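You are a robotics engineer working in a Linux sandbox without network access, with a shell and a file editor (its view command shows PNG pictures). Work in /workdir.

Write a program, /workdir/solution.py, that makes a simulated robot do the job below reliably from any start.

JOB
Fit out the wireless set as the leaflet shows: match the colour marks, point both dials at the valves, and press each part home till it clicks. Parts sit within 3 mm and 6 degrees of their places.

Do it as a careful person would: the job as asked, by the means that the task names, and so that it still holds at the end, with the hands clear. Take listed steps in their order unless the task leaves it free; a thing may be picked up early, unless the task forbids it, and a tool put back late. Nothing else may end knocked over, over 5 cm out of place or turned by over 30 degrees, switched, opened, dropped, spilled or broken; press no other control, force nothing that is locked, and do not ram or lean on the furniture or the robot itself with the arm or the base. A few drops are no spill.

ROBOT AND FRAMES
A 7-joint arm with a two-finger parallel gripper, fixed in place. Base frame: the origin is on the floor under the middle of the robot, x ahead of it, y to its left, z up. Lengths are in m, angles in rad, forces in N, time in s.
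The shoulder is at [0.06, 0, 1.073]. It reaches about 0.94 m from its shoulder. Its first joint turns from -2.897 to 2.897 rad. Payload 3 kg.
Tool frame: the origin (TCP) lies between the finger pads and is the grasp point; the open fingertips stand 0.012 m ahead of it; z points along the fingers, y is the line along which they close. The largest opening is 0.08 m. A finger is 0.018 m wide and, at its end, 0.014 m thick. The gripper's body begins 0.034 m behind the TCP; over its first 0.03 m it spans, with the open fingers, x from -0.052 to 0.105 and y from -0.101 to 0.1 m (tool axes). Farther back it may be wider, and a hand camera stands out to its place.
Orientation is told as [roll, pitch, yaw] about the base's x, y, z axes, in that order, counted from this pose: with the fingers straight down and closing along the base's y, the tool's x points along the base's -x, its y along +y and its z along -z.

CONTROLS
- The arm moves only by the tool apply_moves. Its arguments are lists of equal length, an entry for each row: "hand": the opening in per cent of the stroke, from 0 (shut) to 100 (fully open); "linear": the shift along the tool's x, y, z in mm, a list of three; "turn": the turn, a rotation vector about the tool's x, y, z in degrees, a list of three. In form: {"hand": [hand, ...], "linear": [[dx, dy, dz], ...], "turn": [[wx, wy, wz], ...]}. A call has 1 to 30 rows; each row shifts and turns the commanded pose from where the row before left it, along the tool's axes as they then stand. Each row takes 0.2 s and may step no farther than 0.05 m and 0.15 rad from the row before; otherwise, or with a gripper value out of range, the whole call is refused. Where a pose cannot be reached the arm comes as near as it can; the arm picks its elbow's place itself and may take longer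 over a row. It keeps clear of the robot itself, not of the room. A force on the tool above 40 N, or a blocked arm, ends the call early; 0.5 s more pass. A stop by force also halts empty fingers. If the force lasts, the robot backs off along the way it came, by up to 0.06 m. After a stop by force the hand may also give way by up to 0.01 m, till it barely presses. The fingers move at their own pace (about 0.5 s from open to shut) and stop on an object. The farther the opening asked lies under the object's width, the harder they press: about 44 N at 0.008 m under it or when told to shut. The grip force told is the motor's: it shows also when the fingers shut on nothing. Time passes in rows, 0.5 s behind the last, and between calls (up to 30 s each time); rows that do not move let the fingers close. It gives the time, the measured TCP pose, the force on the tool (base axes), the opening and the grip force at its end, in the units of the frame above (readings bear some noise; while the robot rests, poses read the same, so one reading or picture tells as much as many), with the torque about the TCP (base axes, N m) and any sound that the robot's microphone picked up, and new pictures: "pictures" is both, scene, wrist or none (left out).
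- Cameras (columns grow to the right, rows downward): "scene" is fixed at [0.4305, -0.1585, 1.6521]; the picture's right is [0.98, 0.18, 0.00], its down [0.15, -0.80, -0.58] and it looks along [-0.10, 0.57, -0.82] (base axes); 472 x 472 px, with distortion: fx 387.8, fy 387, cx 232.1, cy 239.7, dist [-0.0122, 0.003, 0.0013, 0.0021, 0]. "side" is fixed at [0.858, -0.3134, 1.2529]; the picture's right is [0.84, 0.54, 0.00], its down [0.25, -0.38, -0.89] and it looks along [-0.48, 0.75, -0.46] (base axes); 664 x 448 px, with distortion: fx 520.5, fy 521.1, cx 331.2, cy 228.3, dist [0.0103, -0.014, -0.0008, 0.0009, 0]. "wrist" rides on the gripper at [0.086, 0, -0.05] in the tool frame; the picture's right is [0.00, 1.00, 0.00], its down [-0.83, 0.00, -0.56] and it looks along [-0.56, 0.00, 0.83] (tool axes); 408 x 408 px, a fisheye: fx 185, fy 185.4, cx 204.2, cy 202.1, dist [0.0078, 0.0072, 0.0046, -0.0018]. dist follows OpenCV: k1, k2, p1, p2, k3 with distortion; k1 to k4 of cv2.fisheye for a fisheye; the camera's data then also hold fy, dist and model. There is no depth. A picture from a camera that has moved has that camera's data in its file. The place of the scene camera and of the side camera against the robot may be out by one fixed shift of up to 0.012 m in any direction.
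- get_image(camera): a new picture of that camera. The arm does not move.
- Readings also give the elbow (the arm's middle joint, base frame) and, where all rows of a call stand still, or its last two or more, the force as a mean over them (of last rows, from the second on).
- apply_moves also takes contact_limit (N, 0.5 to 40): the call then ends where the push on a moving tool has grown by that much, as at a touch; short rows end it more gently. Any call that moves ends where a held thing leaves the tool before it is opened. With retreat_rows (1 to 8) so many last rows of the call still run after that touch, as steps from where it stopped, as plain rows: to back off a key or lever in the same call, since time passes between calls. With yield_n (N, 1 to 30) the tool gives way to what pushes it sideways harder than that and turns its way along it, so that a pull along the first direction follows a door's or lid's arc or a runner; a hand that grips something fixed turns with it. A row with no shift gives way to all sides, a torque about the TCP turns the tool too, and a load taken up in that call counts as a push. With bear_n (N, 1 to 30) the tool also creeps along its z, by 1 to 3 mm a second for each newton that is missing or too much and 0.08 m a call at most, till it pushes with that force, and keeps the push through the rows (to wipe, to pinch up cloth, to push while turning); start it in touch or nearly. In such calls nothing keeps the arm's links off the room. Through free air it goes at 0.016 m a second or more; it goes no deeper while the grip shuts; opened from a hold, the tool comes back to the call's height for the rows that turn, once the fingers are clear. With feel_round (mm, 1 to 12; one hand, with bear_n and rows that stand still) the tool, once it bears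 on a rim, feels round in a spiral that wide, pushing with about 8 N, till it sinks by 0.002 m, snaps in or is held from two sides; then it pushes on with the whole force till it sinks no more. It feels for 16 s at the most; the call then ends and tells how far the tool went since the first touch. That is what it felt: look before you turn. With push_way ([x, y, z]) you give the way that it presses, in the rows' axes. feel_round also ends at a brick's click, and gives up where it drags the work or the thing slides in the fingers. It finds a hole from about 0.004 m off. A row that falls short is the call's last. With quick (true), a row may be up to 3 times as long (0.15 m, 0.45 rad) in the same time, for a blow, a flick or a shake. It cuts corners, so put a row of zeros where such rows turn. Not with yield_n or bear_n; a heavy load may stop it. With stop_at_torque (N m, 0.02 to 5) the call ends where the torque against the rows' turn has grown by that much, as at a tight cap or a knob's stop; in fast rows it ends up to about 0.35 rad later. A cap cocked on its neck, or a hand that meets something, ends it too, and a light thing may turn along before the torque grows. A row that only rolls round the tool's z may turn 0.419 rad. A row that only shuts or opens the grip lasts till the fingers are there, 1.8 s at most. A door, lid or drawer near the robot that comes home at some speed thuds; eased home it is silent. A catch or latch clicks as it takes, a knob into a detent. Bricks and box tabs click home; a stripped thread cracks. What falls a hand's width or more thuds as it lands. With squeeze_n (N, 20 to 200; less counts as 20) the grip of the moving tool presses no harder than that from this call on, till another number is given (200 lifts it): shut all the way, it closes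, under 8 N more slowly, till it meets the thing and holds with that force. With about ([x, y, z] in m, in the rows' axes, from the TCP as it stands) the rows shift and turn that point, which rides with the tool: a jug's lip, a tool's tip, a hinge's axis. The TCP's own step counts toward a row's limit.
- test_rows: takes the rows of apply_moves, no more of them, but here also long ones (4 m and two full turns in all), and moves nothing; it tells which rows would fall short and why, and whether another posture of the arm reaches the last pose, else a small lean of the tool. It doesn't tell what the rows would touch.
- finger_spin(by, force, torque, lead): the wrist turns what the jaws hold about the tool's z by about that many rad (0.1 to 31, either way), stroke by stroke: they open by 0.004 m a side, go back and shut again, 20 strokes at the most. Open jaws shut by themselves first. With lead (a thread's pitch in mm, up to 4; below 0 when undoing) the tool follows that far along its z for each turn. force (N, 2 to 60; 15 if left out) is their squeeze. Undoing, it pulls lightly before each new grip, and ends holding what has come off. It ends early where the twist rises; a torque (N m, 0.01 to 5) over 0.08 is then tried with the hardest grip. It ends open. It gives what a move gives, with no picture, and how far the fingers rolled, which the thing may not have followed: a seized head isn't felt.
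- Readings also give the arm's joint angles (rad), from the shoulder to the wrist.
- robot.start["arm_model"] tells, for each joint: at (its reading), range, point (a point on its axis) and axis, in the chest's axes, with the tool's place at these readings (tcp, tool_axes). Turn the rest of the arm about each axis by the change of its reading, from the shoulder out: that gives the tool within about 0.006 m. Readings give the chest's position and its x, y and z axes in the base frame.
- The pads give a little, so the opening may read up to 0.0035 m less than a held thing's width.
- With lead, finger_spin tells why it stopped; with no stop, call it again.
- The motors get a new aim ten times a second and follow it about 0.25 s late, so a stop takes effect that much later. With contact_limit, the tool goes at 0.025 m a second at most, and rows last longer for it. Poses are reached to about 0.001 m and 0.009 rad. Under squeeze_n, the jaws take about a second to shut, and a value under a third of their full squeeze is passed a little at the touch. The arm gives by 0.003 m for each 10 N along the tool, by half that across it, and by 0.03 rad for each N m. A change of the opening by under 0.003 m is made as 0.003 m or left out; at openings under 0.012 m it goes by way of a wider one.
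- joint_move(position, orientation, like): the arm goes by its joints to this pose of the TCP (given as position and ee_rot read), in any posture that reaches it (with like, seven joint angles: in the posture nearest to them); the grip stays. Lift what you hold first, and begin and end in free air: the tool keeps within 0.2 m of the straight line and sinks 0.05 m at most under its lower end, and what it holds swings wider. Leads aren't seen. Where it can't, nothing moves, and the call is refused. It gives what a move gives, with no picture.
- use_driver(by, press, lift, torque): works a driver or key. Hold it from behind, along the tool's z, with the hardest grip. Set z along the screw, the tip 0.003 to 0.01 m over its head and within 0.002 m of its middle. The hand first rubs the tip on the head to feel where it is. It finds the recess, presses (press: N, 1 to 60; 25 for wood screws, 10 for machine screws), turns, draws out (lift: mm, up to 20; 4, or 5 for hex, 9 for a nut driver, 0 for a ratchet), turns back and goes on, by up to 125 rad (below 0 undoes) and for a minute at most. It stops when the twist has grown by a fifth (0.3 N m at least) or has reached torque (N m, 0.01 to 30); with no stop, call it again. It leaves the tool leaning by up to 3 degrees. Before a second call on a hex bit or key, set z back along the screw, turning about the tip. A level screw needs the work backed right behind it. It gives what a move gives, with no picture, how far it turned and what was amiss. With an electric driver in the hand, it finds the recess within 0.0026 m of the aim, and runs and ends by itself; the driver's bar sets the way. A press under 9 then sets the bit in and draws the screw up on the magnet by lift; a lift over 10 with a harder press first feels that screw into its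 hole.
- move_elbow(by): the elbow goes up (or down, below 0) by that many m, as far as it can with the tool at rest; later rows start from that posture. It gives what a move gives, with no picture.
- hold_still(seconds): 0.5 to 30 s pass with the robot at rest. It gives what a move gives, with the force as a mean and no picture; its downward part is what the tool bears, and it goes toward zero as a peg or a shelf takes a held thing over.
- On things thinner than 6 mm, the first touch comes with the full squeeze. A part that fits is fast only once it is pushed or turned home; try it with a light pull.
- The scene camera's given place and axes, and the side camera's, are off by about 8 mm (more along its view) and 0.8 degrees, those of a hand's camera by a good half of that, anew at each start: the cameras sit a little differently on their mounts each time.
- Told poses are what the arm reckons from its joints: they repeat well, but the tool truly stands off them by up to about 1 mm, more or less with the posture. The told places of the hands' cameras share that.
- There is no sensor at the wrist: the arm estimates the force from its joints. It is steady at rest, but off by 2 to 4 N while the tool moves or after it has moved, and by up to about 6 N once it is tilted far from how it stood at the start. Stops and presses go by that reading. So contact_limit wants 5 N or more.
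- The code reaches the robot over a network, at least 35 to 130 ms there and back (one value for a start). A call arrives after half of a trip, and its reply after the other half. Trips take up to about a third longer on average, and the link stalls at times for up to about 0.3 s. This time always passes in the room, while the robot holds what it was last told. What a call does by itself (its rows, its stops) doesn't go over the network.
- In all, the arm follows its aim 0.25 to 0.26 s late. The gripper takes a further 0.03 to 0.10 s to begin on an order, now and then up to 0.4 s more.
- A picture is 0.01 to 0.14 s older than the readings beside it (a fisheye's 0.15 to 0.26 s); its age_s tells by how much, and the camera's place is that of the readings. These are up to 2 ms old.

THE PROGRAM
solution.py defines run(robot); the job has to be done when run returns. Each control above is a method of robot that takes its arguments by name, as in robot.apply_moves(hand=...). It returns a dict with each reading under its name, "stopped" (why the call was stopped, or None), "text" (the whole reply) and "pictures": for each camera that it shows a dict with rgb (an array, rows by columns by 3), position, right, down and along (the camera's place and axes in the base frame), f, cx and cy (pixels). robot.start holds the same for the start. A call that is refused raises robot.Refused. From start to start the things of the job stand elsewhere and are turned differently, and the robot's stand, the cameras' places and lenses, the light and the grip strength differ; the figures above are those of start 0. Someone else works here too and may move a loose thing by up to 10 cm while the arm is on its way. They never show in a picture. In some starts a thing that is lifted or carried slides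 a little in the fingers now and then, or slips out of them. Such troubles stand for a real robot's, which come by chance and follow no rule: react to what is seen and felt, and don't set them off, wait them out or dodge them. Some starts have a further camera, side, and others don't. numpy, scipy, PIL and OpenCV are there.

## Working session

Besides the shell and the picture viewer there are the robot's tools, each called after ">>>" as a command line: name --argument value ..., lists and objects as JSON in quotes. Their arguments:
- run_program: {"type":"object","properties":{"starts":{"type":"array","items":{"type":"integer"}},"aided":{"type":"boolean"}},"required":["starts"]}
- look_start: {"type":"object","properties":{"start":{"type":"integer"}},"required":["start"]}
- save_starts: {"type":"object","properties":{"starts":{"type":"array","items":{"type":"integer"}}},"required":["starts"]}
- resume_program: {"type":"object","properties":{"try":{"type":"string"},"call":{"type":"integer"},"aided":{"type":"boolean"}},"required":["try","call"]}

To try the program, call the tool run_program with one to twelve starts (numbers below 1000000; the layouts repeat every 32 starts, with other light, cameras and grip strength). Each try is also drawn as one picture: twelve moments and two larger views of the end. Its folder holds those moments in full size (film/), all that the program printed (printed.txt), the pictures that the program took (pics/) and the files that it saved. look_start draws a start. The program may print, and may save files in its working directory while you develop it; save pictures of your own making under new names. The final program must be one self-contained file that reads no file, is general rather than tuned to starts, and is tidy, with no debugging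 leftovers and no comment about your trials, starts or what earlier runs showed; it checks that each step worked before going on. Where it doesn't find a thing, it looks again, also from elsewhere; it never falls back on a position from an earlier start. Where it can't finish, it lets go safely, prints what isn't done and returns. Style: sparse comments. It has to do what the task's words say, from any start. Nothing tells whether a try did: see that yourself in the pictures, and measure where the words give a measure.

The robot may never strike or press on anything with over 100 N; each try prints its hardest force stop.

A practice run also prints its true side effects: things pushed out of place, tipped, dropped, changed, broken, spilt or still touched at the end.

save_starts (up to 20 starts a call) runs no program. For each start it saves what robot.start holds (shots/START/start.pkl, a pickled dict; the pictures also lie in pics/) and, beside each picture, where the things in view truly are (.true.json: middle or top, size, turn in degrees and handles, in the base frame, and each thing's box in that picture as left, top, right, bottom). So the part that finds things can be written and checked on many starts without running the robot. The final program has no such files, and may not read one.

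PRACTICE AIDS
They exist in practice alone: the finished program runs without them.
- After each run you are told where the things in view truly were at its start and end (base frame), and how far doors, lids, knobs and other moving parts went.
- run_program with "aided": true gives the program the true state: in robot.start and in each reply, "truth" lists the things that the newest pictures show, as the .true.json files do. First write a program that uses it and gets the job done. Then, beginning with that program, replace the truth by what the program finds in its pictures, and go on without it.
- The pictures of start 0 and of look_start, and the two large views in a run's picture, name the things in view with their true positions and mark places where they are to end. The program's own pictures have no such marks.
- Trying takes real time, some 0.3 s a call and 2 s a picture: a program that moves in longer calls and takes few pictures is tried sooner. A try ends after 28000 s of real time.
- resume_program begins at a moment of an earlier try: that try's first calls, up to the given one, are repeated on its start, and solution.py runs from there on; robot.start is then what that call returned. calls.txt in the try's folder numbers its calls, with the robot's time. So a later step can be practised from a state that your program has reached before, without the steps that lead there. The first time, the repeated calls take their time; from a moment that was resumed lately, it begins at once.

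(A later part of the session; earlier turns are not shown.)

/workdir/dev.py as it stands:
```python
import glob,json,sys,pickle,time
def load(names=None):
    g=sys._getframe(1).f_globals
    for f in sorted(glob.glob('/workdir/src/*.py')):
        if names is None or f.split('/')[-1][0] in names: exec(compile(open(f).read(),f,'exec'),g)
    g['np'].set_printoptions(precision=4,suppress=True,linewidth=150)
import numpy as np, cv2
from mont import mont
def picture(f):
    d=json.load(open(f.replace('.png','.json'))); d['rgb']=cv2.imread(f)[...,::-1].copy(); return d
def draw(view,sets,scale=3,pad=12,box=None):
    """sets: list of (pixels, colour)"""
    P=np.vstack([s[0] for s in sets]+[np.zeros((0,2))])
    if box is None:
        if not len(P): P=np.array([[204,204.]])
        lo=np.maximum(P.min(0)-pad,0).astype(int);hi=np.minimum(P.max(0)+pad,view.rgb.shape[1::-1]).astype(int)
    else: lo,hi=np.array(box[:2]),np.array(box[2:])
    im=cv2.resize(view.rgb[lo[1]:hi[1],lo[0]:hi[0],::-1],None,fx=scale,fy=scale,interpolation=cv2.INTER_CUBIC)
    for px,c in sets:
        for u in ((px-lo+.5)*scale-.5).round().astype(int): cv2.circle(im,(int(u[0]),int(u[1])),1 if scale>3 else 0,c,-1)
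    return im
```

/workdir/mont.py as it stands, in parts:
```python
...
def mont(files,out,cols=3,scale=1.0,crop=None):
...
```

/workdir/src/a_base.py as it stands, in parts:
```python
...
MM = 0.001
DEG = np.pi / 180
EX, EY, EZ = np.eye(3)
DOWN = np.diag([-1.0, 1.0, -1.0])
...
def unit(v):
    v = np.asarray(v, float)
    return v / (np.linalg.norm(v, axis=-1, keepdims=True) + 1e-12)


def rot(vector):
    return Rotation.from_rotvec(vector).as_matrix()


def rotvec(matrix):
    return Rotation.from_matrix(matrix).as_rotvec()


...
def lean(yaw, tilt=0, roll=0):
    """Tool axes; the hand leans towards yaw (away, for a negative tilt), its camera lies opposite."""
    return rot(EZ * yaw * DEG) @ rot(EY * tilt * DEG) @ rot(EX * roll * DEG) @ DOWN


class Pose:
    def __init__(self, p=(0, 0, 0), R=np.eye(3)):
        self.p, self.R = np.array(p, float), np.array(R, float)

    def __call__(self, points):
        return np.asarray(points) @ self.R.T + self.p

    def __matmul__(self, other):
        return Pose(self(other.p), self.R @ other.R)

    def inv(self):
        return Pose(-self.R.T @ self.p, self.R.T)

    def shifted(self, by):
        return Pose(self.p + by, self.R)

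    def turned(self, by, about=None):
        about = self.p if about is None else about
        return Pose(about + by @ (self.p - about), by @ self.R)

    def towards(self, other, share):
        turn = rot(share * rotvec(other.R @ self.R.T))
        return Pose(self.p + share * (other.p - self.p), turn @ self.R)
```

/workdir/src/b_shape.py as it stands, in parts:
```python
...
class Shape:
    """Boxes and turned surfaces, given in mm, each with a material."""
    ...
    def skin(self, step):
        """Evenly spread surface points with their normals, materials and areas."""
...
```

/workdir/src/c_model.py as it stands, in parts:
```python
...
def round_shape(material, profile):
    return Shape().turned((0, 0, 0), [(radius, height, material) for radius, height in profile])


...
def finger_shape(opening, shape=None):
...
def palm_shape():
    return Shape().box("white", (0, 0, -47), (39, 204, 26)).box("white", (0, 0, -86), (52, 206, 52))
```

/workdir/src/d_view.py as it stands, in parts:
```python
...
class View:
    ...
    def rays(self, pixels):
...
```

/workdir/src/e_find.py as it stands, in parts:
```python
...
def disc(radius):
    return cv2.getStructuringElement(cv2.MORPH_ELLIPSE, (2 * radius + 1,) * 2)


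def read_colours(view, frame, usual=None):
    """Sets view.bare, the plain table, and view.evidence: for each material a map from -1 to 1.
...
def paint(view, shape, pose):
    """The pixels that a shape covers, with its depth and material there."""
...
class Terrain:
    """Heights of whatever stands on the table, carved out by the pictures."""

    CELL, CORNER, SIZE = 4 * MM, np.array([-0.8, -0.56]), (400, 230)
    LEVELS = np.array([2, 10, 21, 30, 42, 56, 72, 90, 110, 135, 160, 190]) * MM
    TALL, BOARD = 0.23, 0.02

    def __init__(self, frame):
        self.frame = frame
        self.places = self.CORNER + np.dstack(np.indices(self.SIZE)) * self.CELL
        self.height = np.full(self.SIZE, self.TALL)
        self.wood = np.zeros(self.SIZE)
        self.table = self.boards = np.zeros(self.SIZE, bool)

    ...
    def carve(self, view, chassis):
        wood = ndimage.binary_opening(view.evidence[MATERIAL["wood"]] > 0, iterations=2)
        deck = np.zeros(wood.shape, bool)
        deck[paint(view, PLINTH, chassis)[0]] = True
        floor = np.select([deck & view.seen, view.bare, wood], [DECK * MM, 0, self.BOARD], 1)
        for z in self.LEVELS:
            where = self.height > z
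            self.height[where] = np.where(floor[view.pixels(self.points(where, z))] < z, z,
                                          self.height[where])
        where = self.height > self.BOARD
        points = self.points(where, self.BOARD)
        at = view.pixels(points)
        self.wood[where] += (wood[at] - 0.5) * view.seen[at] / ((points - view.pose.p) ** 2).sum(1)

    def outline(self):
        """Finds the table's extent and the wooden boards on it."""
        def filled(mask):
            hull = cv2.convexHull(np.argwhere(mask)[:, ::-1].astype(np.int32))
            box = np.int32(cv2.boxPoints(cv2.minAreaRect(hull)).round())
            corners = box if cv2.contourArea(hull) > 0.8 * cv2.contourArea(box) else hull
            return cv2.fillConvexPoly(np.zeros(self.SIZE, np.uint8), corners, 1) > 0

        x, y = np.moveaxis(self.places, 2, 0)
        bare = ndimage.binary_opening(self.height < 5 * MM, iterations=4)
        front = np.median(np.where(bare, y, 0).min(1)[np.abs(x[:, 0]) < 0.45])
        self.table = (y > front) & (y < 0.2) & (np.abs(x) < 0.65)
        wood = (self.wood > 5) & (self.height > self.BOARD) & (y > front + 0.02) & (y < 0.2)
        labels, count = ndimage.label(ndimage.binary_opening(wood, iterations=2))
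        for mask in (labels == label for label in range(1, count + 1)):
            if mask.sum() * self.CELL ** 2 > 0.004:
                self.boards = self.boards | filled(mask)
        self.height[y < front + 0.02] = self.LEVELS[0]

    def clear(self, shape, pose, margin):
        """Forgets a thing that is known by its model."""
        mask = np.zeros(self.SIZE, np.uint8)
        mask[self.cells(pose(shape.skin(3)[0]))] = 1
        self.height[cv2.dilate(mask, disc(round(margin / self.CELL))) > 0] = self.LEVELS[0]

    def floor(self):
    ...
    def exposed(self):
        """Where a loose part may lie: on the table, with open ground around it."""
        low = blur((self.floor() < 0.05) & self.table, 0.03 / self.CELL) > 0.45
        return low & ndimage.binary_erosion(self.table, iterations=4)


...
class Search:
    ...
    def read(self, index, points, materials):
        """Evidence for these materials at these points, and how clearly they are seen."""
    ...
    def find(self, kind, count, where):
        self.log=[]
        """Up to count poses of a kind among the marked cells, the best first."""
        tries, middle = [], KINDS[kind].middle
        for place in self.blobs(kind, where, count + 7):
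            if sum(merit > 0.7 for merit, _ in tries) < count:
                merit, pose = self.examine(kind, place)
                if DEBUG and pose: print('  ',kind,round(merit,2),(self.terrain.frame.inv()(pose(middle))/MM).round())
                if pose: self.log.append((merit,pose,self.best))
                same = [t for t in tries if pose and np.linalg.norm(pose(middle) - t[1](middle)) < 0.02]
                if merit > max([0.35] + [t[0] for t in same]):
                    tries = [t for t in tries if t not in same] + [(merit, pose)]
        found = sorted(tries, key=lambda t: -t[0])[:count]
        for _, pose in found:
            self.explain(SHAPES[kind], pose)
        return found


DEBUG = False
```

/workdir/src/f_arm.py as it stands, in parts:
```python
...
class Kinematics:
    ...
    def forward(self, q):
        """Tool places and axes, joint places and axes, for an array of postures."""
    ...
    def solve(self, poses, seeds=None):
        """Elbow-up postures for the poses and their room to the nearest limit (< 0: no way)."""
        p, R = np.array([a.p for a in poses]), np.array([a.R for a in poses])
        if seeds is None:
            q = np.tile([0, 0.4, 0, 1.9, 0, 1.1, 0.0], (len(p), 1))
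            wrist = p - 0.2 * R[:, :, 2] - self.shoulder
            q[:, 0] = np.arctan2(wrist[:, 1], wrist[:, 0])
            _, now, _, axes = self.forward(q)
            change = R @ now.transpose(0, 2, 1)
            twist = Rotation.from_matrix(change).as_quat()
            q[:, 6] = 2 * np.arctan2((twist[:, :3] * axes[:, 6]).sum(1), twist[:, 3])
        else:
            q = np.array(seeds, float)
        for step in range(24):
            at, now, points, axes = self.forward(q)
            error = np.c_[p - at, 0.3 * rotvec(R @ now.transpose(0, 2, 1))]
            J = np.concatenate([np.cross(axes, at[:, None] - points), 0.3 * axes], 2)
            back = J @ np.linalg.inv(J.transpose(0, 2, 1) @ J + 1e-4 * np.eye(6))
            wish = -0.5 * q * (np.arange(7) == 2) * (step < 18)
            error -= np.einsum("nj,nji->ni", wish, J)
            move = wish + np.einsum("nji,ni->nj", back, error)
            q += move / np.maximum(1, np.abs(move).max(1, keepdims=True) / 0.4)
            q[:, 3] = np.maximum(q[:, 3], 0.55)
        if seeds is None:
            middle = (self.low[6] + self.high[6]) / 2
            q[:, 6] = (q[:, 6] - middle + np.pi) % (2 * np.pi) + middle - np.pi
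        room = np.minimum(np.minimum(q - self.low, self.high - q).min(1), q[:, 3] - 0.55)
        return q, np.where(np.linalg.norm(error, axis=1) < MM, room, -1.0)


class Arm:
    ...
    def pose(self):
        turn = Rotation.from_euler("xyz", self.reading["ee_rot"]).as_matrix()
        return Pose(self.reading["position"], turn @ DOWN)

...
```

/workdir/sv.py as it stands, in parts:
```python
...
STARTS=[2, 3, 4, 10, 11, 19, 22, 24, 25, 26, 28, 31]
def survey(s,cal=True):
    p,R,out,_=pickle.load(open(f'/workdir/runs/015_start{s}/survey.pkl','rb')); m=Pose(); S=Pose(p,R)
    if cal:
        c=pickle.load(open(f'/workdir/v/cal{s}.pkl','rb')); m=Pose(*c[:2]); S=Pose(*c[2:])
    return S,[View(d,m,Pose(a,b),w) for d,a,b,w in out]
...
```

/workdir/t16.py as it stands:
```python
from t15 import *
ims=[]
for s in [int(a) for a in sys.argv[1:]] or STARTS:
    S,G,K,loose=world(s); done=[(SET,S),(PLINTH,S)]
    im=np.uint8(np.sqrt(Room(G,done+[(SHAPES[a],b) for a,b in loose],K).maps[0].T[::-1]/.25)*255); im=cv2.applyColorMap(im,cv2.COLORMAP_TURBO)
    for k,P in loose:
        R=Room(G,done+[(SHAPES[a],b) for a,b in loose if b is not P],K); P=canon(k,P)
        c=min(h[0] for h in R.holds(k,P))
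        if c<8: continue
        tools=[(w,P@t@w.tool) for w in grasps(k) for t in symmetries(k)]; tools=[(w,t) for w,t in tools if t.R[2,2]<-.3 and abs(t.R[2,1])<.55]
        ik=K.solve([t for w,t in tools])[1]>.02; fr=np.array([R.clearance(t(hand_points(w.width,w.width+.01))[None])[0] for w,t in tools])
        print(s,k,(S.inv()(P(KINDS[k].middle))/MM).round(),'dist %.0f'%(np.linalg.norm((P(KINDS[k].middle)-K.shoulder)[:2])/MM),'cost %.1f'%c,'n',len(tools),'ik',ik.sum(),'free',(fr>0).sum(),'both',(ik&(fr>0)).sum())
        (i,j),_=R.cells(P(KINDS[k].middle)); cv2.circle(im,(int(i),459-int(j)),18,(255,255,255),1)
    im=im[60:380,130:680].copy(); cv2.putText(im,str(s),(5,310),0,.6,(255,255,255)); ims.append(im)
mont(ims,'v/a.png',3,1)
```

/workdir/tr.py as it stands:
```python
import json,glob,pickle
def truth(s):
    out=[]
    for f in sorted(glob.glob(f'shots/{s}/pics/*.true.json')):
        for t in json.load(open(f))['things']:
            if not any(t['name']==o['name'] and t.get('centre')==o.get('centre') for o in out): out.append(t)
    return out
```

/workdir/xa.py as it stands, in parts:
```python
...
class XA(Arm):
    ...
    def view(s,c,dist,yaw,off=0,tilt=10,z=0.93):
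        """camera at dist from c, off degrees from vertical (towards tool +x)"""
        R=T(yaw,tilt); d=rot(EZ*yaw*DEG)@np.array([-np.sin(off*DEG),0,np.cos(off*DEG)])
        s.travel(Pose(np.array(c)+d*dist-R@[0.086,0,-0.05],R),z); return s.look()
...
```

View /workdir/start0/pics/000_scene.png

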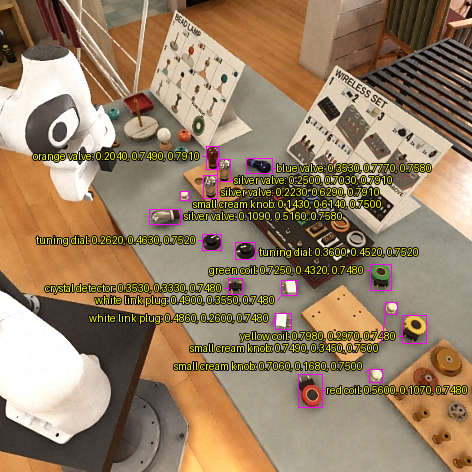

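```bash
cd /workdir; cat t9.py; time python3 t16.py
```

```text
from sv import *
s=int(sys.argv[1]); S,V=survey(s)
mont([v.rgb[:330,:,::-1].copy() for v in [V[0],V[4]]+V[6:]],'v/a.png',4,1)
for t in truth(s): print(t['name'],(S.inv()(t['centre'])/MM).round(),t['yaw'],t['tilt'])
2 green [312.  47.   8.] dist 862 cost inf n 240 ik 0 free 27 both 0
2 yellow [198.  21.   8.] dist 799 cost inf n 240 ik 127 free 8 both 0
2 red [ 138. -144.    8.] dist 625 cost inf n 240 ik 152 free 0 both 0
2 link [ 427. -207.    8.] dist 702 cost inf n 48 ik 32 free 0 both 0
2 link [356. -29.   8.] dist 811 cost inf n 48 ik 24 free 0 both 0
3 orange [-408. -116.   19.] dist 723 cost inf n 600 ik 389 free 0 both 0
3 link [231.   5.   8.] dist 670 cost inf n 48 ik 26 free 0 both 0
3 detector [394. -60.   9.] dist 667 cost inf n 48 ik 20 free 0 both 0
4 green [356.  95.   8.] dist 812 cost inf n 240 ik 28 free 56 both 0
4 yellow [ 229. -210.    8.] dist 490 cost inf n 240 ik 224 free 0 both 0
10 red [300.  83.  20.] dist 865 cost inf n 8 ik 0 free 0 both 0
10 silver [-251.   17.   20.] dist 768 cost inf n 600 ik 308 free 14 both 0
10 link [ 212. -228.    8.] dist 545 cost 8.0 n 48 ik 40 free 12 both 12
10 link [ 168. -160.    8.] dist 591 cost 8.0 n 48 ik 46 free 1 both 1
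10 detector [320.  45.   7.] dist 838 cost inf n 48 ik 0 free 0 both 0
11 yellow [293.  -4.   8.] dist 729 cost inf n 240 ik 208 free 0 both 0
11 detector [377.  84.   8.] dist 845 cost inf n 48 ik 8 free 8 both 0
19 blue [-191.  -32.   22.] dist 704 cost inf n 512 ik 388 free 0 both 0
19 link [338.   6.   8.] dist 809 cost inf n 48 ik 6 free 4 both 0
19 detector [ 390. -163.    8.] dist 692 cost inf n 48 ik 44 free 0 both 0
22 yellow [222. -13.   8.] dist 768 cost inf n 240 ik 80 free 0 both 0
22 red [370.  46.   8.] dist 865 cost inf n 240 ik 76 free 30 both 0
22 silver [-330.   -4.   19.] dist 862 cost inf n 600 ik 130 free 52 both 0
22 knob [-250.  -35.   12.] dist 800 cost inf n 360 ik 130 free 17 both 0
22 link [288. -27.   8.] dist 770 cost inf n 48 ik 12 free 0 both 0
24 green [ 340. -224.    8.] dist 615 cost inf n 240 ik 164 free 0 both 0
24 yellow [401. -85.   8.] dist 764 cost inf n 240 ik 52 free 0 both 0
24 orange [-341.   93.   19.] dist 868 cost inf n 600 ik 70 free 91 both 0
24 link [ 180. -107.   16.] dist 644 cost inf n 60 ik 52 free 0 both 0
24 link [240.  63.   8.] dist 824 cost inf n 48 ik 8 free 4 both 0
24 detector [324.  80.   8.] dist 871 cost inf n 48 ik 2 free 24 both 0
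25 green [374.   9.   8.] dist 882 cost inf n 240 ik 0 free 18 both 0
25 silver [-258.  -35.   19.] dist 696 cost inf n 600 ik 453 free 0 both 0
25 link [   8. -151.    8.] dist 582 cost inf n 48 ik 29 free 0 both 0
25 link [211.  86.   8.] dist 871 cost inf n 48 ik 0 free 8 both 0
26 red [262.  91.   8.] dist 879 cost inf n 240 ik 0 free 14 both 0
28 green [ 295. -224.    8.] dist 570 cost inf n 240 ik 226 free 0 both 0
28 red [213. 106.   8.] dist 877 cost inf n 240 ik 15 free 39 both 0
28 blue [-276.    6.   19.] dist 870 cost inf n 600 ik 34 free 23 both 0
28 link [383.  -5.   8.] dist 805 cost inf n 48 ik 6 free 24 both 0
28 detector [ 401. -100.    9.] dist 723 cost 8.0 n 48 ik 16 free 2 both 2
31 knob [-191.  -32.   12.] dist 720 cost 8.0 n 360 ik 215 free 2 both 2
31 link [ 347. -236.    8.] dist 447 cost inf n 48 ik 16 free 0 both 0
real	3m0.418s
user	2m20.269s
sys	0m3.511s
```

View /workdir/v/a.png

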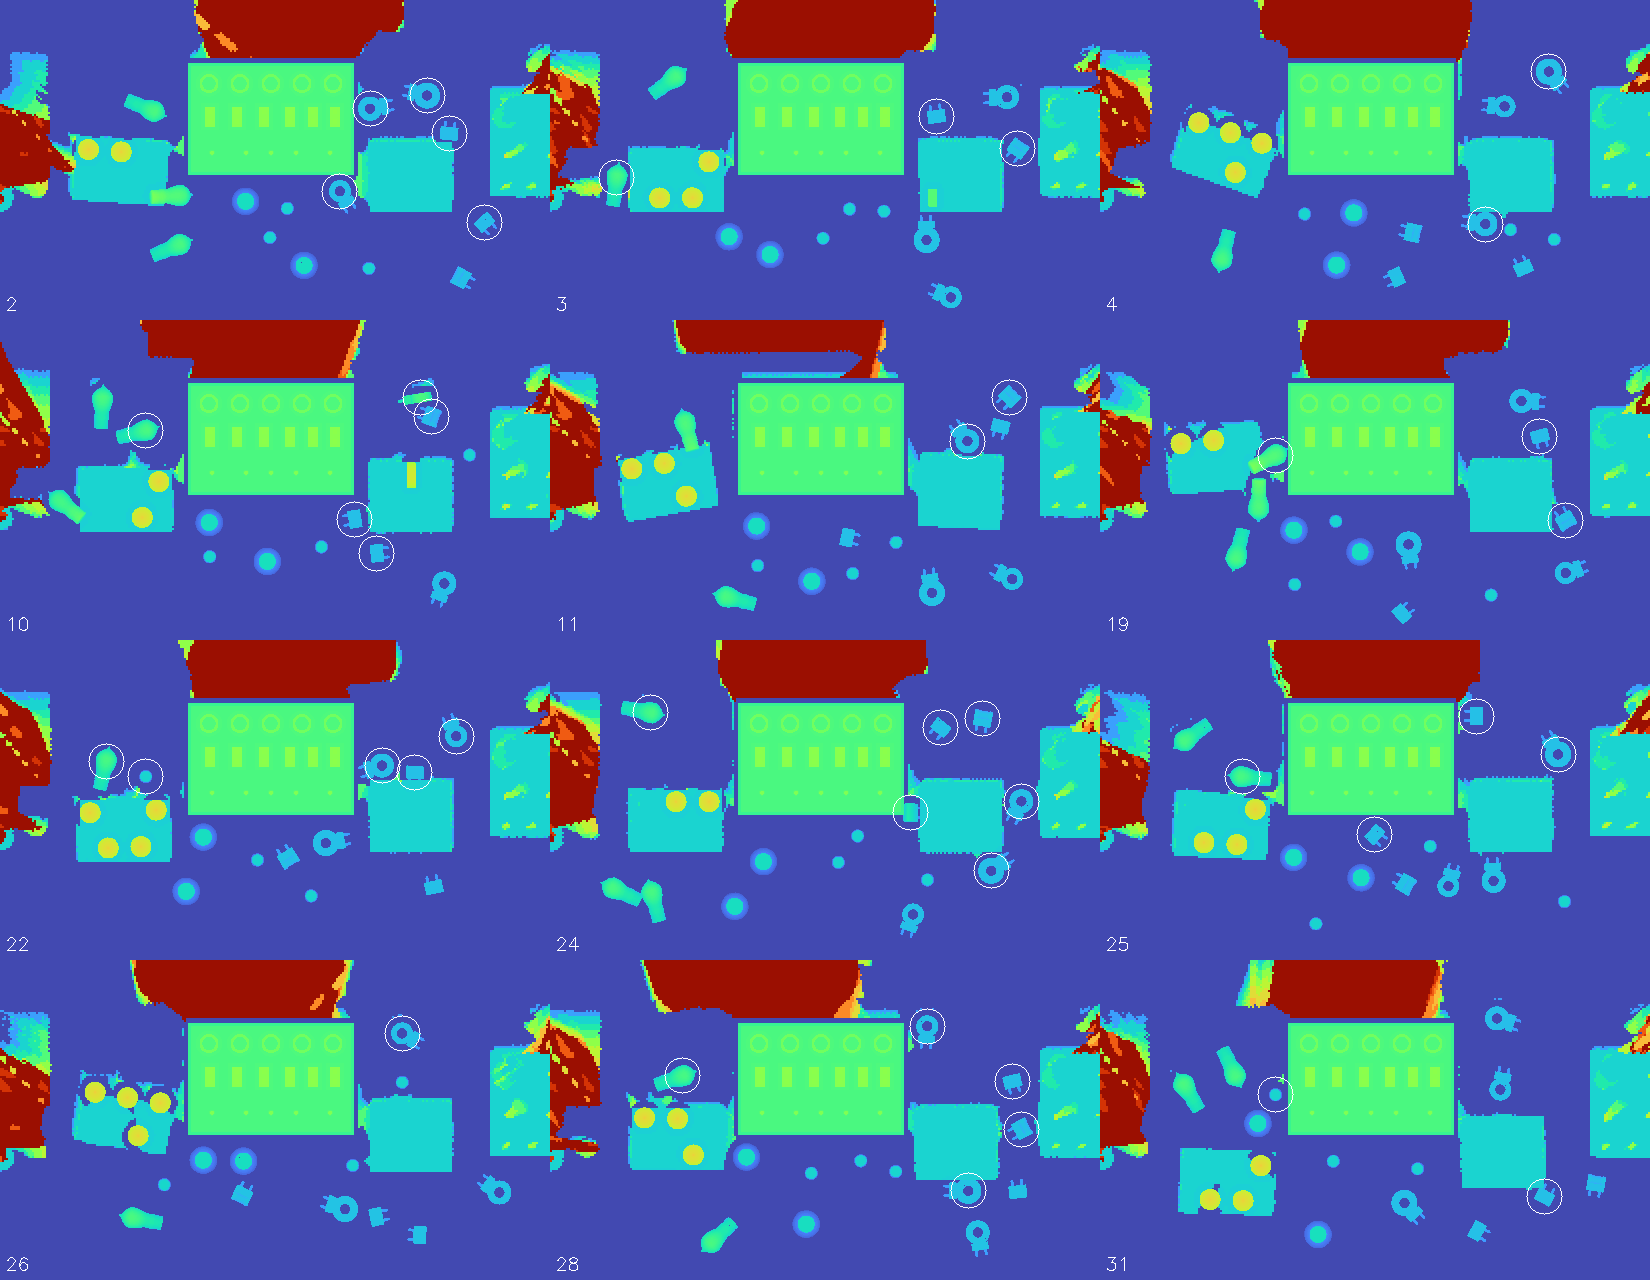

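```bash
cd /workdir; python3 - <<'E'
import re
s=open('src/a_base.py').read()
s=s.replace('''class Pose:
    def __init__(self, p=(0, 0, 0), R=np.eye(3)):
        self.p, self.R = np.array(p, float), np.array(R, float)

    def __call__(self, points):
        return np.asarray(points) @ self.R.T + self.p

    def __matmul__(self, other):
        return Pose(self(other.p), self.R @ other.R)
''','''class Pose:
    """A place with its axes, or an array of them."""

    def __init__(self, p=(0, 0, 0), R=np.eye(3)):
        p, R = np.array(p, float), np.array(R, float)
        size = np.broadcast_shapes(p.shape[:-1], R.shape[:-2])
        self.p, self.R = np.broadcast_to(p, (*size, 3)), np.broadcast_to(R, (*size, 3, 3))

    def __call__(self, points):
        origin = self.p if self.p.ndim == 1 else self.p[..., None, :]
        return np.asarray(points) @ self.R.swapaxes(-1, -2) + origin

    def __matmul__(self, other):
        return Pose(self.p + (self.R @ other.p[..., None])[..., 0], self.R @ other.R)

    def __getitem__(self, index):
        return Pose(self.p[index], self.R[index])
''')
s=s.replace('''    return rot(EZ * yaw * DEG) @ rot(EY * tilt * DEG) @ rot(EX * roll * DEG) @ DOWN
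''','''    angles = np.stack(np.broadcast_arrays(roll, tilt, yaw), -1)
    return Rotation.from_euler("xyz", angles, degrees=True).as_matrix() @ DOWN


def combinations(*values):
    """Every combination of the values, as one array for each of them."""
    return np.array(list(product(*values)), float).T
''')
s=s.replace("return Rotation.from_rotvec(vector).as_matrix()","return Rotation.from_rotvec(np.array(vector)).as_matrix()").replace("Rotation.from_matrix(matrix).as_rotvec()","Rotation.from_matrix(np.array(matrix)).as_rotvec()")
s+='''

def stack(poses):
    return Pose([pose.p for pose in poses], [pose.R for pose in poses])


def spins(count):
    return Pose(R=rot(np.arange(count)[:, None] * EZ * 2 * np.pi / count))
'''
open('src/a_base.py','w').write(s)

s=open('src/e_find.py').read()
s=s.replace('''        deck = np.zeros(wood.shape, bool)
        deck[paint(view, PLINTH, chassis)[0]] = True
        floor = np.select([deck & view.seen, view.bare, wood], [DECK * MM, 0, self.BOARD], 1)
''','''        floor = np.select([view.bare, wood], [0, self.BOARD], 1)
        (v, u), depth, _ = paint(view, PLINTH, chassis)
        hit = view.pose.p[2] + depth * view.rays(np.c_[u, v] + 0.0)[:, 2] - self.frame.p[2]
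        floor[v, u] = np.where(view.seen[v, u], hit + MM, 1)
''')
s=s.replace("TALL, BOARD = 0.23, 0.02","TALL, BOARD = 0.32, 0.02")
s=s.replace('''        self.height = np.full(self.SIZE, self.TALL)
''','''        x, y = np.moveaxis(self.places, 2, 0)
        leaflet = np.clip(3 * (y - 0.105), 0.11, self.TALL)  # it leans back, away from the set
        self.height = np.where(np.abs(x) < 0.36, leaflet, self.TALL)
        self.height[(np.abs(x) < 0.17) & (y > 0.105)] = np.minimum(3 * (y - 0.105), self.TALL)[(np.abs(x) < 0.17) & (y > 0.105)]
''')
s=s.replace('''        self.height[cv2.dilate(mask, disc(round(margin / self.CELL))) > 0] = self.LEVELS[0]
''','''        distance = cv2.distanceTransform(1 - mask, cv2.DIST_L2, 5) * self.CELL
        shade = (distance < 2.5 * margin) & (self.height < 0.025)
        self.height[(distance <= margin) | shade] = self.LEVELS[0]
''')
s=re.sub(r"\n *if DEBUG[^\n]*","",s)
s=re.sub(r"\n *if merit>best\[0\]: self.best[^\n]*","",s)
s=re.sub(r"\n *if pose: self.log.append[^\n]*","",s)
s=s.replace("        self.log=[]\n","").replace("\n\nDEBUG = False\n","")
open('src/e_find.py','w').write(s)

s=open('src/f_arm.py').read()
s=s.replace('''        p, R = np.array([a.p for a in poses]), np.array([a.R for a in poses])
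        if seeds is None:''','''        p, R = poses.p, poses.R
        if seeds is None:''')
open('src/f_arm.py','w').write(s)
E
tail -5 src/e_find.py; python3 - <<'E'
import pickle,numpy as np
m=pickle.load(open('/workdir/shots/4/start.pkl','rb'))['arm_model']
for k,v in m.items(): print(k,np.round(v,3).tolist() if not isinstance(v,str) else v)
E
```

```text
                    tries = [t for t in tries if t not in same] + [(merit, pose)]
        found = sorted(tries, key=lambda t: -t[0])[:count]
        for _, pose in found:
            self.explain(SHAPES[kind], pose)
        return found
at [0.027, -0.214, 0.002, 2.306, 0.001, 1.05, 0.028]
range [[-2.862, 2.862], [-1.728, 1.728], [-2.862, 2.862], [0.105, 3.037], [-2.862, 2.862], [-0.576, 3.124], [-3.648, 2.077]]
point [[0.06, 0.0, 0.0], [0.06, 0.0, 0.0], [-0.007, -0.002, 0.309], [0.074, 0.0, 0.326], [0.448, 0.011, 0.207], [0.448, 0.011, 0.207], [0.536, 0.014, 0.1]]
axis [[0.0, 0.0, 1.0], [-0.027, 1.0, 0.0], [-0.212, -0.006, 0.977], [-0.029, 1.0, -0.0], [0.867, 0.025, -0.498], [-0.029, 1.0, 0.0], [-0.0, 0.0, -1.0]]Traceback (most recent call last):
  File "<stdin>", line 3, in <module>
    return _wrapfunc(a, 'round', decimals=decimals, out=out)
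    return _wrapit(obj, method, *args, **kwds)
    result = getattr(arr, method)(*args, **kwds)
numpy._core._exceptions._UFuncOutputCastingError: Cannot cast ufunc 'multiply' output from dtype('float64') to dtype('bool') with casting rule 'same_kind'
```

```bash
cd /workdir; python3 - <<'E'
s=open('src/e_find.py').read()
a=s.index("        leaflet = np.clip(3"); b=s.index("        self.wood = np.zeros")
s=s[:a]+'''        leaflet = np.minimum(3 * (y - 0.102), self.TALL)  # it leans back, away from the set
        self.height = np.where((np.abs(x) < 0.3) & (y > 0.105), leaflet, self.TALL)
'''+s[b:]
open('src/e_find.py','w').write(s)
E
cat > src/g_plan.py <<'E'


# ---------------------------------------------------------------- the hand and its grasps

def hull_points(shape, step):
    """Points over the boxes of a shape, their edges and corners included."""
    points = []
    for centre, half, _ in shape.boxes:
        ticks = [np.linspace(-1, 1, int(2 * h / (step * MM)) + 2) for h in half]
        grid = np.stack(np.meshgrid(*ticks), -1).reshape(-1, 3)
        points.append(centre + half * grid[np.abs(grid).max(1) == 1])
    return np.vstack(points)


def body_points():
    body = palm_shape().box("black", (-41.5, 0, -64), (23, 33, 38))
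    body.box("white", (0, -55, -131), (70, 66, 38))
    camera = Pose(np.array([92.7, 0, -67.5]) * MM, rot(EY * -34 * DEG))
    stalk = np.linspace((30, 0, -95), (88, 0, -70), 10)[:, None] + 6 * np.vstack([np.eye(3), -np.eye(3)])
    wrist = round_shape("white", [(45, -230), (45, -112)])
    return np.vstack([hull_points(body, 11), stalk.reshape(-1, 3) * MM, wrist.skin(14)[0],
                      camera(hull_points(Shape().box("black", (0, 0, 0), (25, 25, 25)), 7))])


BODY, FINGERS = body_points(), hull_points(finger_shape(0.002), 6)


def finger_points(opening):
    return FINGERS + np.sign(FINGERS) * EY * (np.asarray(opening)[..., None, None] / 2 - MM)


class Grasps(namedtuple("Grasps", "tool width cost")):
    """Tool poses in a part's frame, with the part's width there and what each costs."""

    def best(self, cost, count):
        order = np.argsort(cost)[:count]
        order = order[np.isfinite(cost[order])]
        return Grasps(self.tool[order], self.width[order], cost[order])


@lru_cache(None)
def fitting_grasps(kind):
    """Ways to hold a kind while it is pushed in; its symmetries give the others."""
    ways = []

    def add(x, z, width, cost, tilt, yaw=0, roll=0):
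        tool = Pose(np.array([x, 0, z]) * MM, lean(yaw, tilt)).turned(rot(EX * roll * DEG), np.zeros(3))
        ways.append((tool.shifted(KINDS[kind].middle * (kind in COILS)), width * MM,
                     cost + abs(tilt) / 60 + abs(roll) / 20))

    def tip(tilt):
        return 12 * np.cos(tilt * DEG) + 9 * abs(np.sin(tilt * DEG))

    if kind == "knob":
        for tilt in range(-70, 71, 10):
            add(0, max(3.5 + tip(tilt), 11), 24, 0, tilt)
    elif kind == "dial":
        for yaw, tilt in product(range(0, 360, 15), range(-60, 61, 15)):
            add(0, 8.5 + tip(tilt), 32, 0, tilt, yaw)
    elif kind in VALVES:
        for tilt, back in product(range(-65, 66, 5), (2.5, 6)):
            add(back * np.sin(tilt * DEG), 60 + back * np.cos(tilt * DEG), 40, back / 12, tilt)
    else:
        width = 2 * COILS[kind] if kind in COILS else 34
        heights = (4, 7) if kind in COILS else (17, 21) if kind == "link" else (20, 24)
        rolls = (0, -12, 12, -24, 24) if kind in COILS else (0,)
        tilts = (0, 15, 30, 35, 38, 41, 45, 50, 55, 60, 68)
        for z, tilt, side, roll in product(heights, tilts, (-1, 1), rolls):
            x = np.interp(tilt, (0, 35, 60, 90), (0, 8.5, 8.5, 6))
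            drop = np.interp(tilt, (45, 90), (0, 4))
            add(side * x, z - drop, width, (z > heights[0]) * 0.3, side * tilt, roll=roll)
    tools, widths, costs = zip(*ways)
    return Grasps(stack(tools), np.array(widths), np.array(costs))


def symmetries(kind):
    return spins(1 if kind == "dial" else 24 if kind == "knob" or kind in VALVES else 2)


def centre_of(kind):
    points, _, _, areas = SHAPES[kind].skin(2.5)
    return EZ * np.average(points[:, 2], weights=areas)


def levelled(kind, pose):
    """The same pose with a round part's y axis laid level."""
    z = pose.R[:, 2]
    if len(symmetries(kind).p) < 3 or abs(z[2]) > 0.98:
        return pose
    y = unit(np.cross(EZ, z))
    return Pose(pose.p, np.c_[np.cross(y, z), y, z])


def pinches(kind, pose):
    """Any firm ways to lift a part as it lies."""
    points, normals, _, _ = SHAPES[kind].skin(2.5)
    centre, side = centre_of(kind), pose.R[:, 1 if abs(pose.R[2, 1]) < 0.7 else 0]
    yaw, tilt, roll = combinations(range(0, 180, 15), (-40, -30, -20, -10, 0, 10, 20, 30, 40),
                                   (0, -8, 8, -16, 16, -24, 24))
    along, back = combinations((0, -7, 7) + (-16, 16, -30, 30) * (kind in VALVES), (3, 7, 11, 15)) * MM
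    axes = pose.R.T @ lean(yaw + np.arctan2(side[1], side[0]) / DEG + 90, tilt, roll)
    ways = []
    for R, cost in zip(axes, np.abs(tilt) / 60 + np.abs(roll) / 12):
        local, facing = (points - centre) @ R, normals @ R[:, 1]
        x, z = np.abs(local[:, 0] - along[:, None]), local[:, 2] + back[:, None]
        pad, swept = (x < 7 * MM) & (z > -6 * MM) & (z < 10 * MM), (x < 13 * MM) & (z < 14 * MM)
        spots, skew, span = [], 0.0, 0.0
        for sign in (-1, 1):
            out = np.where(pad, sign * local[:, 1], -1)
            touch = out > out.max(1, keepdims=True) - 0.5 * MM
            touch = touch / touch.sum(1, keepdims=True)
            spots.append(touch @ local)
            skew = np.maximum(skew, np.arccos(np.clip(sign * touch @ facing, -1, 1)))
            span = np.maximum(span, np.where(swept, sign * local[:, 1], -1).max(1) - out.max(1))
        across = spots[1] - spots[0]
        skew = np.maximum(skew, np.arccos(unit(across)[:, 1])) / DEG
        for i in np.flatnonzero((skew < 24) & (span < 3 * MM) & (across[:, 1] > 0.012)
                                & ~((x < 0.024) & (z < -0.031)).any(1)):
            tool = Pose(centre + R @ [along[i], (spots[0] + spots[1])[i, 1] / 2, -back[i]], R)
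            total = cost + (skew[i] / 14) ** 2 + abs(along[i]) / 0.015 + back[i] / 0.012
            ways += [(tool @ spin, across[i, 1] + 2 * span[i], total) for spin in spins(2)]
    tools, widths, costs = zip(*ways)
    return Grasps(stack(tools), np.array(widths), np.array(costs))


# ---------------------------------------------------------------- planning

class Room:
    """What the hand has to keep clear of, and what a pose of the tool costs."""

    MARGINS = np.array([0, 2, 4, 8, 14, 24]) * MM
    PENALTIES = np.array([np.inf, 7, 3, 1.2, 0.5, 0.15, 0])
    GAPS = {0.018: 0, 0.011: 0.5, 0.007: 2}

    def __init__(self, terrain, things, kinematics, failures=()):
        self.terrain, self.kinematics, self.failures = terrain, kinematics, failures
        self.cell = terrain.CELL / 2
        self.onto = terrain.frame.inv().shifted(np.r_[self.cell - terrain.CORNER, 0])
        self.height = np.kron(terrain.floor(), np.ones((2, 2))).astype(np.float32)
        for shape, pose in things:
            points = (self.onto @ pose)(shape.skin(1.5)[0])
            np.maximum.at(self.height.ravel(), self.cells(points), points[:, 2])
        grown = [cv2.dilate(self.height, disc(round(margin / self.cell))) for margin in self.MARGINS]
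        self.maps = [heights.ravel() + MM + margin / 4 for heights, margin in zip(grown, self.MARGINS)]

    def cells(self, points):
        rows, columns = self.height.shape
        i, j = ((points[..., axis] / self.cell).astype(np.int32) for axis in (0, 1))
        return np.clip(i, 0, rows - 1) * columns + np.clip(j, 0, columns - 1)

    def clearance(self, poses, points, graze=False):
        """How many of the MARGINS the points keep at each pose; with graze, not from the table."""
        kept = np.zeros(len(poses.p), int)
        for some in np.array_split(np.arange(len(kept)), len(kept) // 200 + 1):
            world = (self.onto @ poses[some])(points[some] if points.ndim > 2 else points)
            cells, z, left = self.cells(world), world[..., 2], np.arange(len(some))
            z = np.where(z > 1.5 * MM, np.maximum(z, 8 * MM), 0) if graze else z
            for heights in self.maps:
                left = left[(z[left] > heights[cells[left]]).all(1)]
                kept[some[left]] += 1
        return kept

    def forearm(self, q):
        _, _, points, axes = self.kinematics.forward(q)
        wrist, back = points[:, 5], unit(points[:, 3] - points[:, 5])
        centres = [wrist + 0.1 * along * back + 0.05 * side * axes[:, 5]
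                   for along, side in ((0, -1), (0, 1), (1, -1), (1, 1), (2, 0))]
        balls = np.stack(centres, 1)[:, :, None] + 0.062 * SIGHTS[:70:2]
        return self.clearance(Pose(np.zeros((len(q), 3))), balls.reshape(len(q), 175, 3))

    def costs(self, tools, widths, gaps=None):
        """The cost of each tool pose (inf where it cannot be taken) and the opening for it."""
        size, gaps = tools.p.shape[:-1], gaps or self.GAPS
        tools = Pose(tools.p.reshape(-1, 3), tools.R.reshape(-1, 3, 3))
        widths = np.broadcast_to(widths, size).ravel()
        cost, opening = np.full(len(widths), np.inf), widths.astype(float)
        free = np.flatnonzero((tools.R[:, 2, 2] < -0.3) & (np.abs(tools.R[:, 2, 1]) < 0.55))
        free = free[self.clearance(tools[free], BODY[::13]) > 0]
        for gap, penalty in gaps.items():
            some = free[(cost[free] > penalty) & (widths[free] + gap <= 0.08)]
            kept = self.clearance(tools[some], finger_points(widths[some] + gap), graze=True)
            better = self.PENALTIES[kept] + penalty < cost[some]
            cost[some[better]] = self.PENALTIES[kept[better]] + penalty
            opening[some[better]] = widths[some[better]] + gap
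        free = np.flatnonzero(np.isfinite(cost))
        cost[free] += self.PENALTIES[self.clearance(tools[free], BODY)]
        free = np.flatnonzero(np.isfinite(cost))
        if len(free):
            q, room = self.kinematics.solve(tools[free])
            cost[free] += (self.PENALTIES[self.forearm(q)] + 3 * np.abs(tools.R[free, 2, 1])
                           + np.interp(room, (0.02, 0.1, 0.25, 0.5), (4, 1.5, 0.4, 0), left=np.inf)
                           + np.interp(q[:, 5], (-0.3, 0, 0.2, 0.5), (1, 1.5, 0.5, 0)))
        for failed in self.failures:
            alike = np.einsum("nij,ij->n", tools.R, failed.R) > 2.9
            cost += 3 * (alike & (np.linalg.norm(tools.p - failed.p, axis=1) < 0.012))
        return cost.reshape(size), opening.reshape(size)

    def holds(self, grasps, poses, gaps=None):
        """Costs and openings of each grasp (columns) on a part at each pose (rows)."""
        return self.costs(poses[:, None] @ grasps.tool, grasps.width, gaps)

    def placings(self, kind, seat):
        """The fitting grasps, with what they cost at a seat."""
        grasps = fitting_grasps(kind)
        return grasps.best(grasps.cost + self.holds(grasps, seat @ symmetries(kind), SEAT_GAPS)[0].min(0), 60)

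    def open_spots(self, count):
        """Places on the table with the most room around them, within easy reach."""
        terrain = self.terrain
        free = (self.height[::2, ::2] < 5 * MM) & terrain.table
        room = cv2.distanceTransform(np.uint8(free), cv2.DIST_L2, 5) * terrain.CELL
        places = terrain.points(np.ones_like(free), 0).reshape(*free.shape, 3)
        reach = np.linalg.norm((places - self.kinematics.shoulder)[..., :2], axis=2)
        merit = np.where(room > 0.045, np.minimum(room, 0.085) - 0.2 * np.abs(reach - 0.54), -np.inf)
        while count and np.isfinite(merit.max()):
            spot, count = places[np.unravel_index(merit.argmax(), merit.shape)], count - 1
            merit[np.linalg.norm(places - spot, axis=2) < 0.09] = -np.inf
            yield spot

    def passes(self, q, points):
        """Whether the arm keeps well clear on the way between these postures."""
        way = np.vstack([np.linspace(a, b, int(np.abs(a - b).max() / 0.04) + 2) for a, b in zip(q, q[1:])])
        tools = Pose(*self.kinematics.forward(way)[:2])
        return min(self.clearance(tools.shifted(-0.015 * EZ), points).min(), self.forearm(way).min()) > 5


SEAT_GAPS = {0.011: 0, 0.007: 0.5, 0.005: 1.5}

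# The tool takes a part at start and leaves it at end, with these openings; a drag has none.
Move = namedtuple("Move", "cost start opening end release goal seated")
NO_MOVE = Move(np.inf, *[None] * 6)


def cheapest(moves):
    return min([NO_MOVE, *moves], key=lambda move: move.cost)


def plan_fitting(room, kind, pose, seat, placings):
    """From where a part lies to its seat, in one grasp."""
    starts, ends = pose @ symmetries(kind), seat @ symmetries(kind)
    picks, openings = room.holds(placings, starts)
    total = picks + placings.cost
    if not np.isfinite(total).any():
        return NO_MOVE
    i, way = np.unravel_index(total.argmin(), total.shape)
    tool = placings.tool[way]
    places, releases = room.costs(ends @ tool, placings.width[way], SEAT_GAPS)
    j = places.argmin()
    return Move(total[i, way], starts[i] @ tool, openings[i, way], ends[j] @ tool, releases[j], ends[j], True)


def varied(room, grasps, pose, count):
    """A few cheap grasps of a part at a pose that differ from each other."""
    cost = grasps.cost + room.holds(grasps, pose[None])[0][0]
    chosen, ranking = np.full(len(cost), np.inf), cost.copy()
    for _ in range(count):
        i = ranking.argmin()
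        chosen[i], ranking[i] = cost[i], np.inf
        ranking += np.einsum("nij,ij->n", grasps.tool.R, grasps.tool.R[i]) > 2.8
    return grasps.best(chosen, count)


def plan_staging(room, kind, pose, lifts, placings=None):
    """From where a part lies to an open spot, so that it can be fitted from there."""
    moves, rests = [], KINDS[kind].rests
    for spot, rest in product(list(room.open_spots(3)), rests) if len(lifts.cost) else ():
        turns = room.terrain.frame.R @ spins(24).R @ rest.R
        middle = KINDS[kind].middle
        height = rest.height or middle[2] - SHAPES[kind].skin(2.5)[0][:, 2].min() * 0
        if rest.height is None and kind not in VALVES and len(rests) > 1:
            continue
        goals = Pose(spot - turns @ centre_of(kind), turns)
        goals = goals.shifted(EZ * (spot[2] + height - goals(middle[None])[0, 0, 2]))
        costs, releases = room.holds(lifts, goals.shifted(EZ * MM))
        costs += lifts.cost + (kind in VALVES and rest.height is None) + 3 * (1 - rest.R[2] @ pose.R[2] > 0.1) * 0.3
        some = np.flatnonzero(np.isfinite(costs.min(1)))
        if placings and len(some):
            again = (goals[some, None] @ symmetries(kind))[:, :, None] @ placings.tool
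            costs[some] += (room.costs(again, placings.width)[0] + placings.cost).min((1, 2))[:, None]
        i, way = np.unravel_index(costs.argmin(), costs.shape)
        start = pose @ lifts.tool[way]
        opening = room.costs(start[None], lifts.width[way])[1][0]
        moves.append(Move(costs[i, way], start, opening, goals[i] @ lifts.tool[way], releases[i, way], goals[i], False))
    return cheapest(moves)


def plan_drag(room, kind, pose, grasps):
    """Shut fingertips on top of a part slide it to where it can be lifted, or on the way there."""
    points = pose(SHAPES[kind].skin(4)[0])
    centre = pose(EZ * 0.016 if kind in COILS else KINDS[kind].middle)
    near = np.linalg.norm((points - centre)[:, :2], axis=1) < 6 * MM
    top = np.r_[centre[:2], points[near, 2].max()]
    yaw, tilt = combinations(range(0, 360, 15), (0, 10, 20, 30, 40, -10, -20))
    R = lean(yaw, tilt)
    hands = Pose(top - 0.012 * R[:, :, 2] + 0.009 * np.sign(tilt)[:, None] * R[:, :, 0], R)
    starts = room.costs(hands.shifted(-2 * MM * EZ), 0, {0: 0})[0] + np.abs(tilt) / 60
    some = np.argsort(starts)[:24]
    hands, starts = hands[some], starts[some]

    heading, length = combinations(range(0, 360, 15), (12, 24, 40, 60, 90, 130))
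    heading = heading * DEG + np.arctan2(pose.R[1, 2], pose.R[0, 2])
    shifts = np.c_[np.cos(heading), np.sin(heading), 0 * heading] * length[:, None] * MM
    if kind in VALVES:
        shifts = shifts[np.linalg.norm(np.cross(shifts, unit(pose.R[:, 2] * [1, 1, 0])), axis=1) < 0.012]
    swept = room.onto(points + shifts[:, None, None] * np.linspace(0, 1, 14)[:, None, None])
    overlap = (np.maximum(swept[..., 2], 8 * MM) < room.maps[0][room.cells(swept)]).mean(2)
    fine = (np.diff(overlap) < 0.01).all(1) & (overlap[:, -1] == 0)
    shifts = shifts[fine & room.terrain.exposed()[room.terrain.cells(centre + shifts)]]
    if not len(shifts) or np.isinf(starts.min()):
        return NO_MOVE
    way = np.max([room.costs(hands.shifted(share * shifts[:, None] - 2 * MM * EZ), 0, {0: 0})[0]
                  for share in (0.33, 0.67, 1)], 0)
    way = np.maximum(way, starts) + 0.2 * (way + starts) + np.linalg.norm(shifts, axis=1)[:, None] / 0.08
    some = np.flatnonzero(np.isfinite(way.min(1)))
    if not len(some):
        return NO_MOVE
    grasps = grasps.best(np.where(np.arange(len(grasps.cost)) % 5 == 0, grasps.cost, np.inf), 150)
    lifted = (room.holds(grasps, pose.shifted(shifts[some]))[0] + grasps.cost).min(1, initial=np.inf)
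    reach = np.linalg.norm((centre + shifts[some] - room.kinematics.shoulder)[:, :2], axis=1)
    total = way[some] + np.minimum(lifted, 18 + 80 * np.maximum(reach - 0.7, 0))[:, None]
    i, hand = np.unravel_index(total.argmin(), total.shape)
    shift = shifts[some[i]]
    return Move(total[i, hand], hands[hand], 0.0, hands[hand].shifted(shift), 0.0, pose.shifted(shift), False)
E
cat > t20.py <<'E'
from sv import *
ss=[int(a) for a in sys.argv[1:] if a.isdigit()] or STARTS
for s in ss:
    S,V=survey(s); V=[V[0],V[4]]+V[6:]; G=Terrain(S); base=read_colours(V[0],S)
    for v in V: read_colours(v,S,base); G.carve(v,S)
    G.outline(); G.clear(PLINTH,S,.006)
    res=pickle.load(open(f'v/found{s}.pkl','rb'))[0]
    for k,p,R in res: G.clear(SHAPES[k],Pose(p,R),.012)
    pickle.dump((res,G.height,G.boards,G.table),open(f'v/found{s}.pkl','wb'))
E
python3 t20.py; cat > t21.py <<'E'
from t15 import *
ims=[]
for s in [int(a) for a in sys.argv[1:]] or STARTS:
    S,G,K,loose=world(s); done=[(SET,S),(PLINTH,S)]
    im=np.uint8(np.sqrt(Room(G,done+[(SHAPES[a],b) for a,b in loose],K).height.T[::-1]/.33)*255); im=cv2.applyColorMap(im,cv2.COLORMAP_TURBO)
    im=im[60:380,130:680].copy(); cv2.putText(im,str(s),(5,310),0,.6,(255,255,255)); ims.append(im)
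mont(ims,'v/a.png',3,1)
S,G,K,loose=world(2)
for k,P in loose[::2]:
    t=time.time(); g=pinches(k,levelled(k,P)); print(k,len(g.cost),np.percentile(g.cost,(0,50)).round(1),round(time.time()-t,1))
E
python3 t21.py 2 3 24 19 25 28
```

```text
green 3938 [0.5 3.1] 1.3
red 3536 [0.7 3.3] 1.1
dial 5126 [0.4 4.7] 1.1
orange 10780 [1.2 4.5] 2.4
silver 5454 [1.2 4.6] 1.8
knob 7530 [0.7 3.1] 1.2
knob 7530 [0.7 3.1] 1.4
link 4362 [0.3 3.5] 0.6
```

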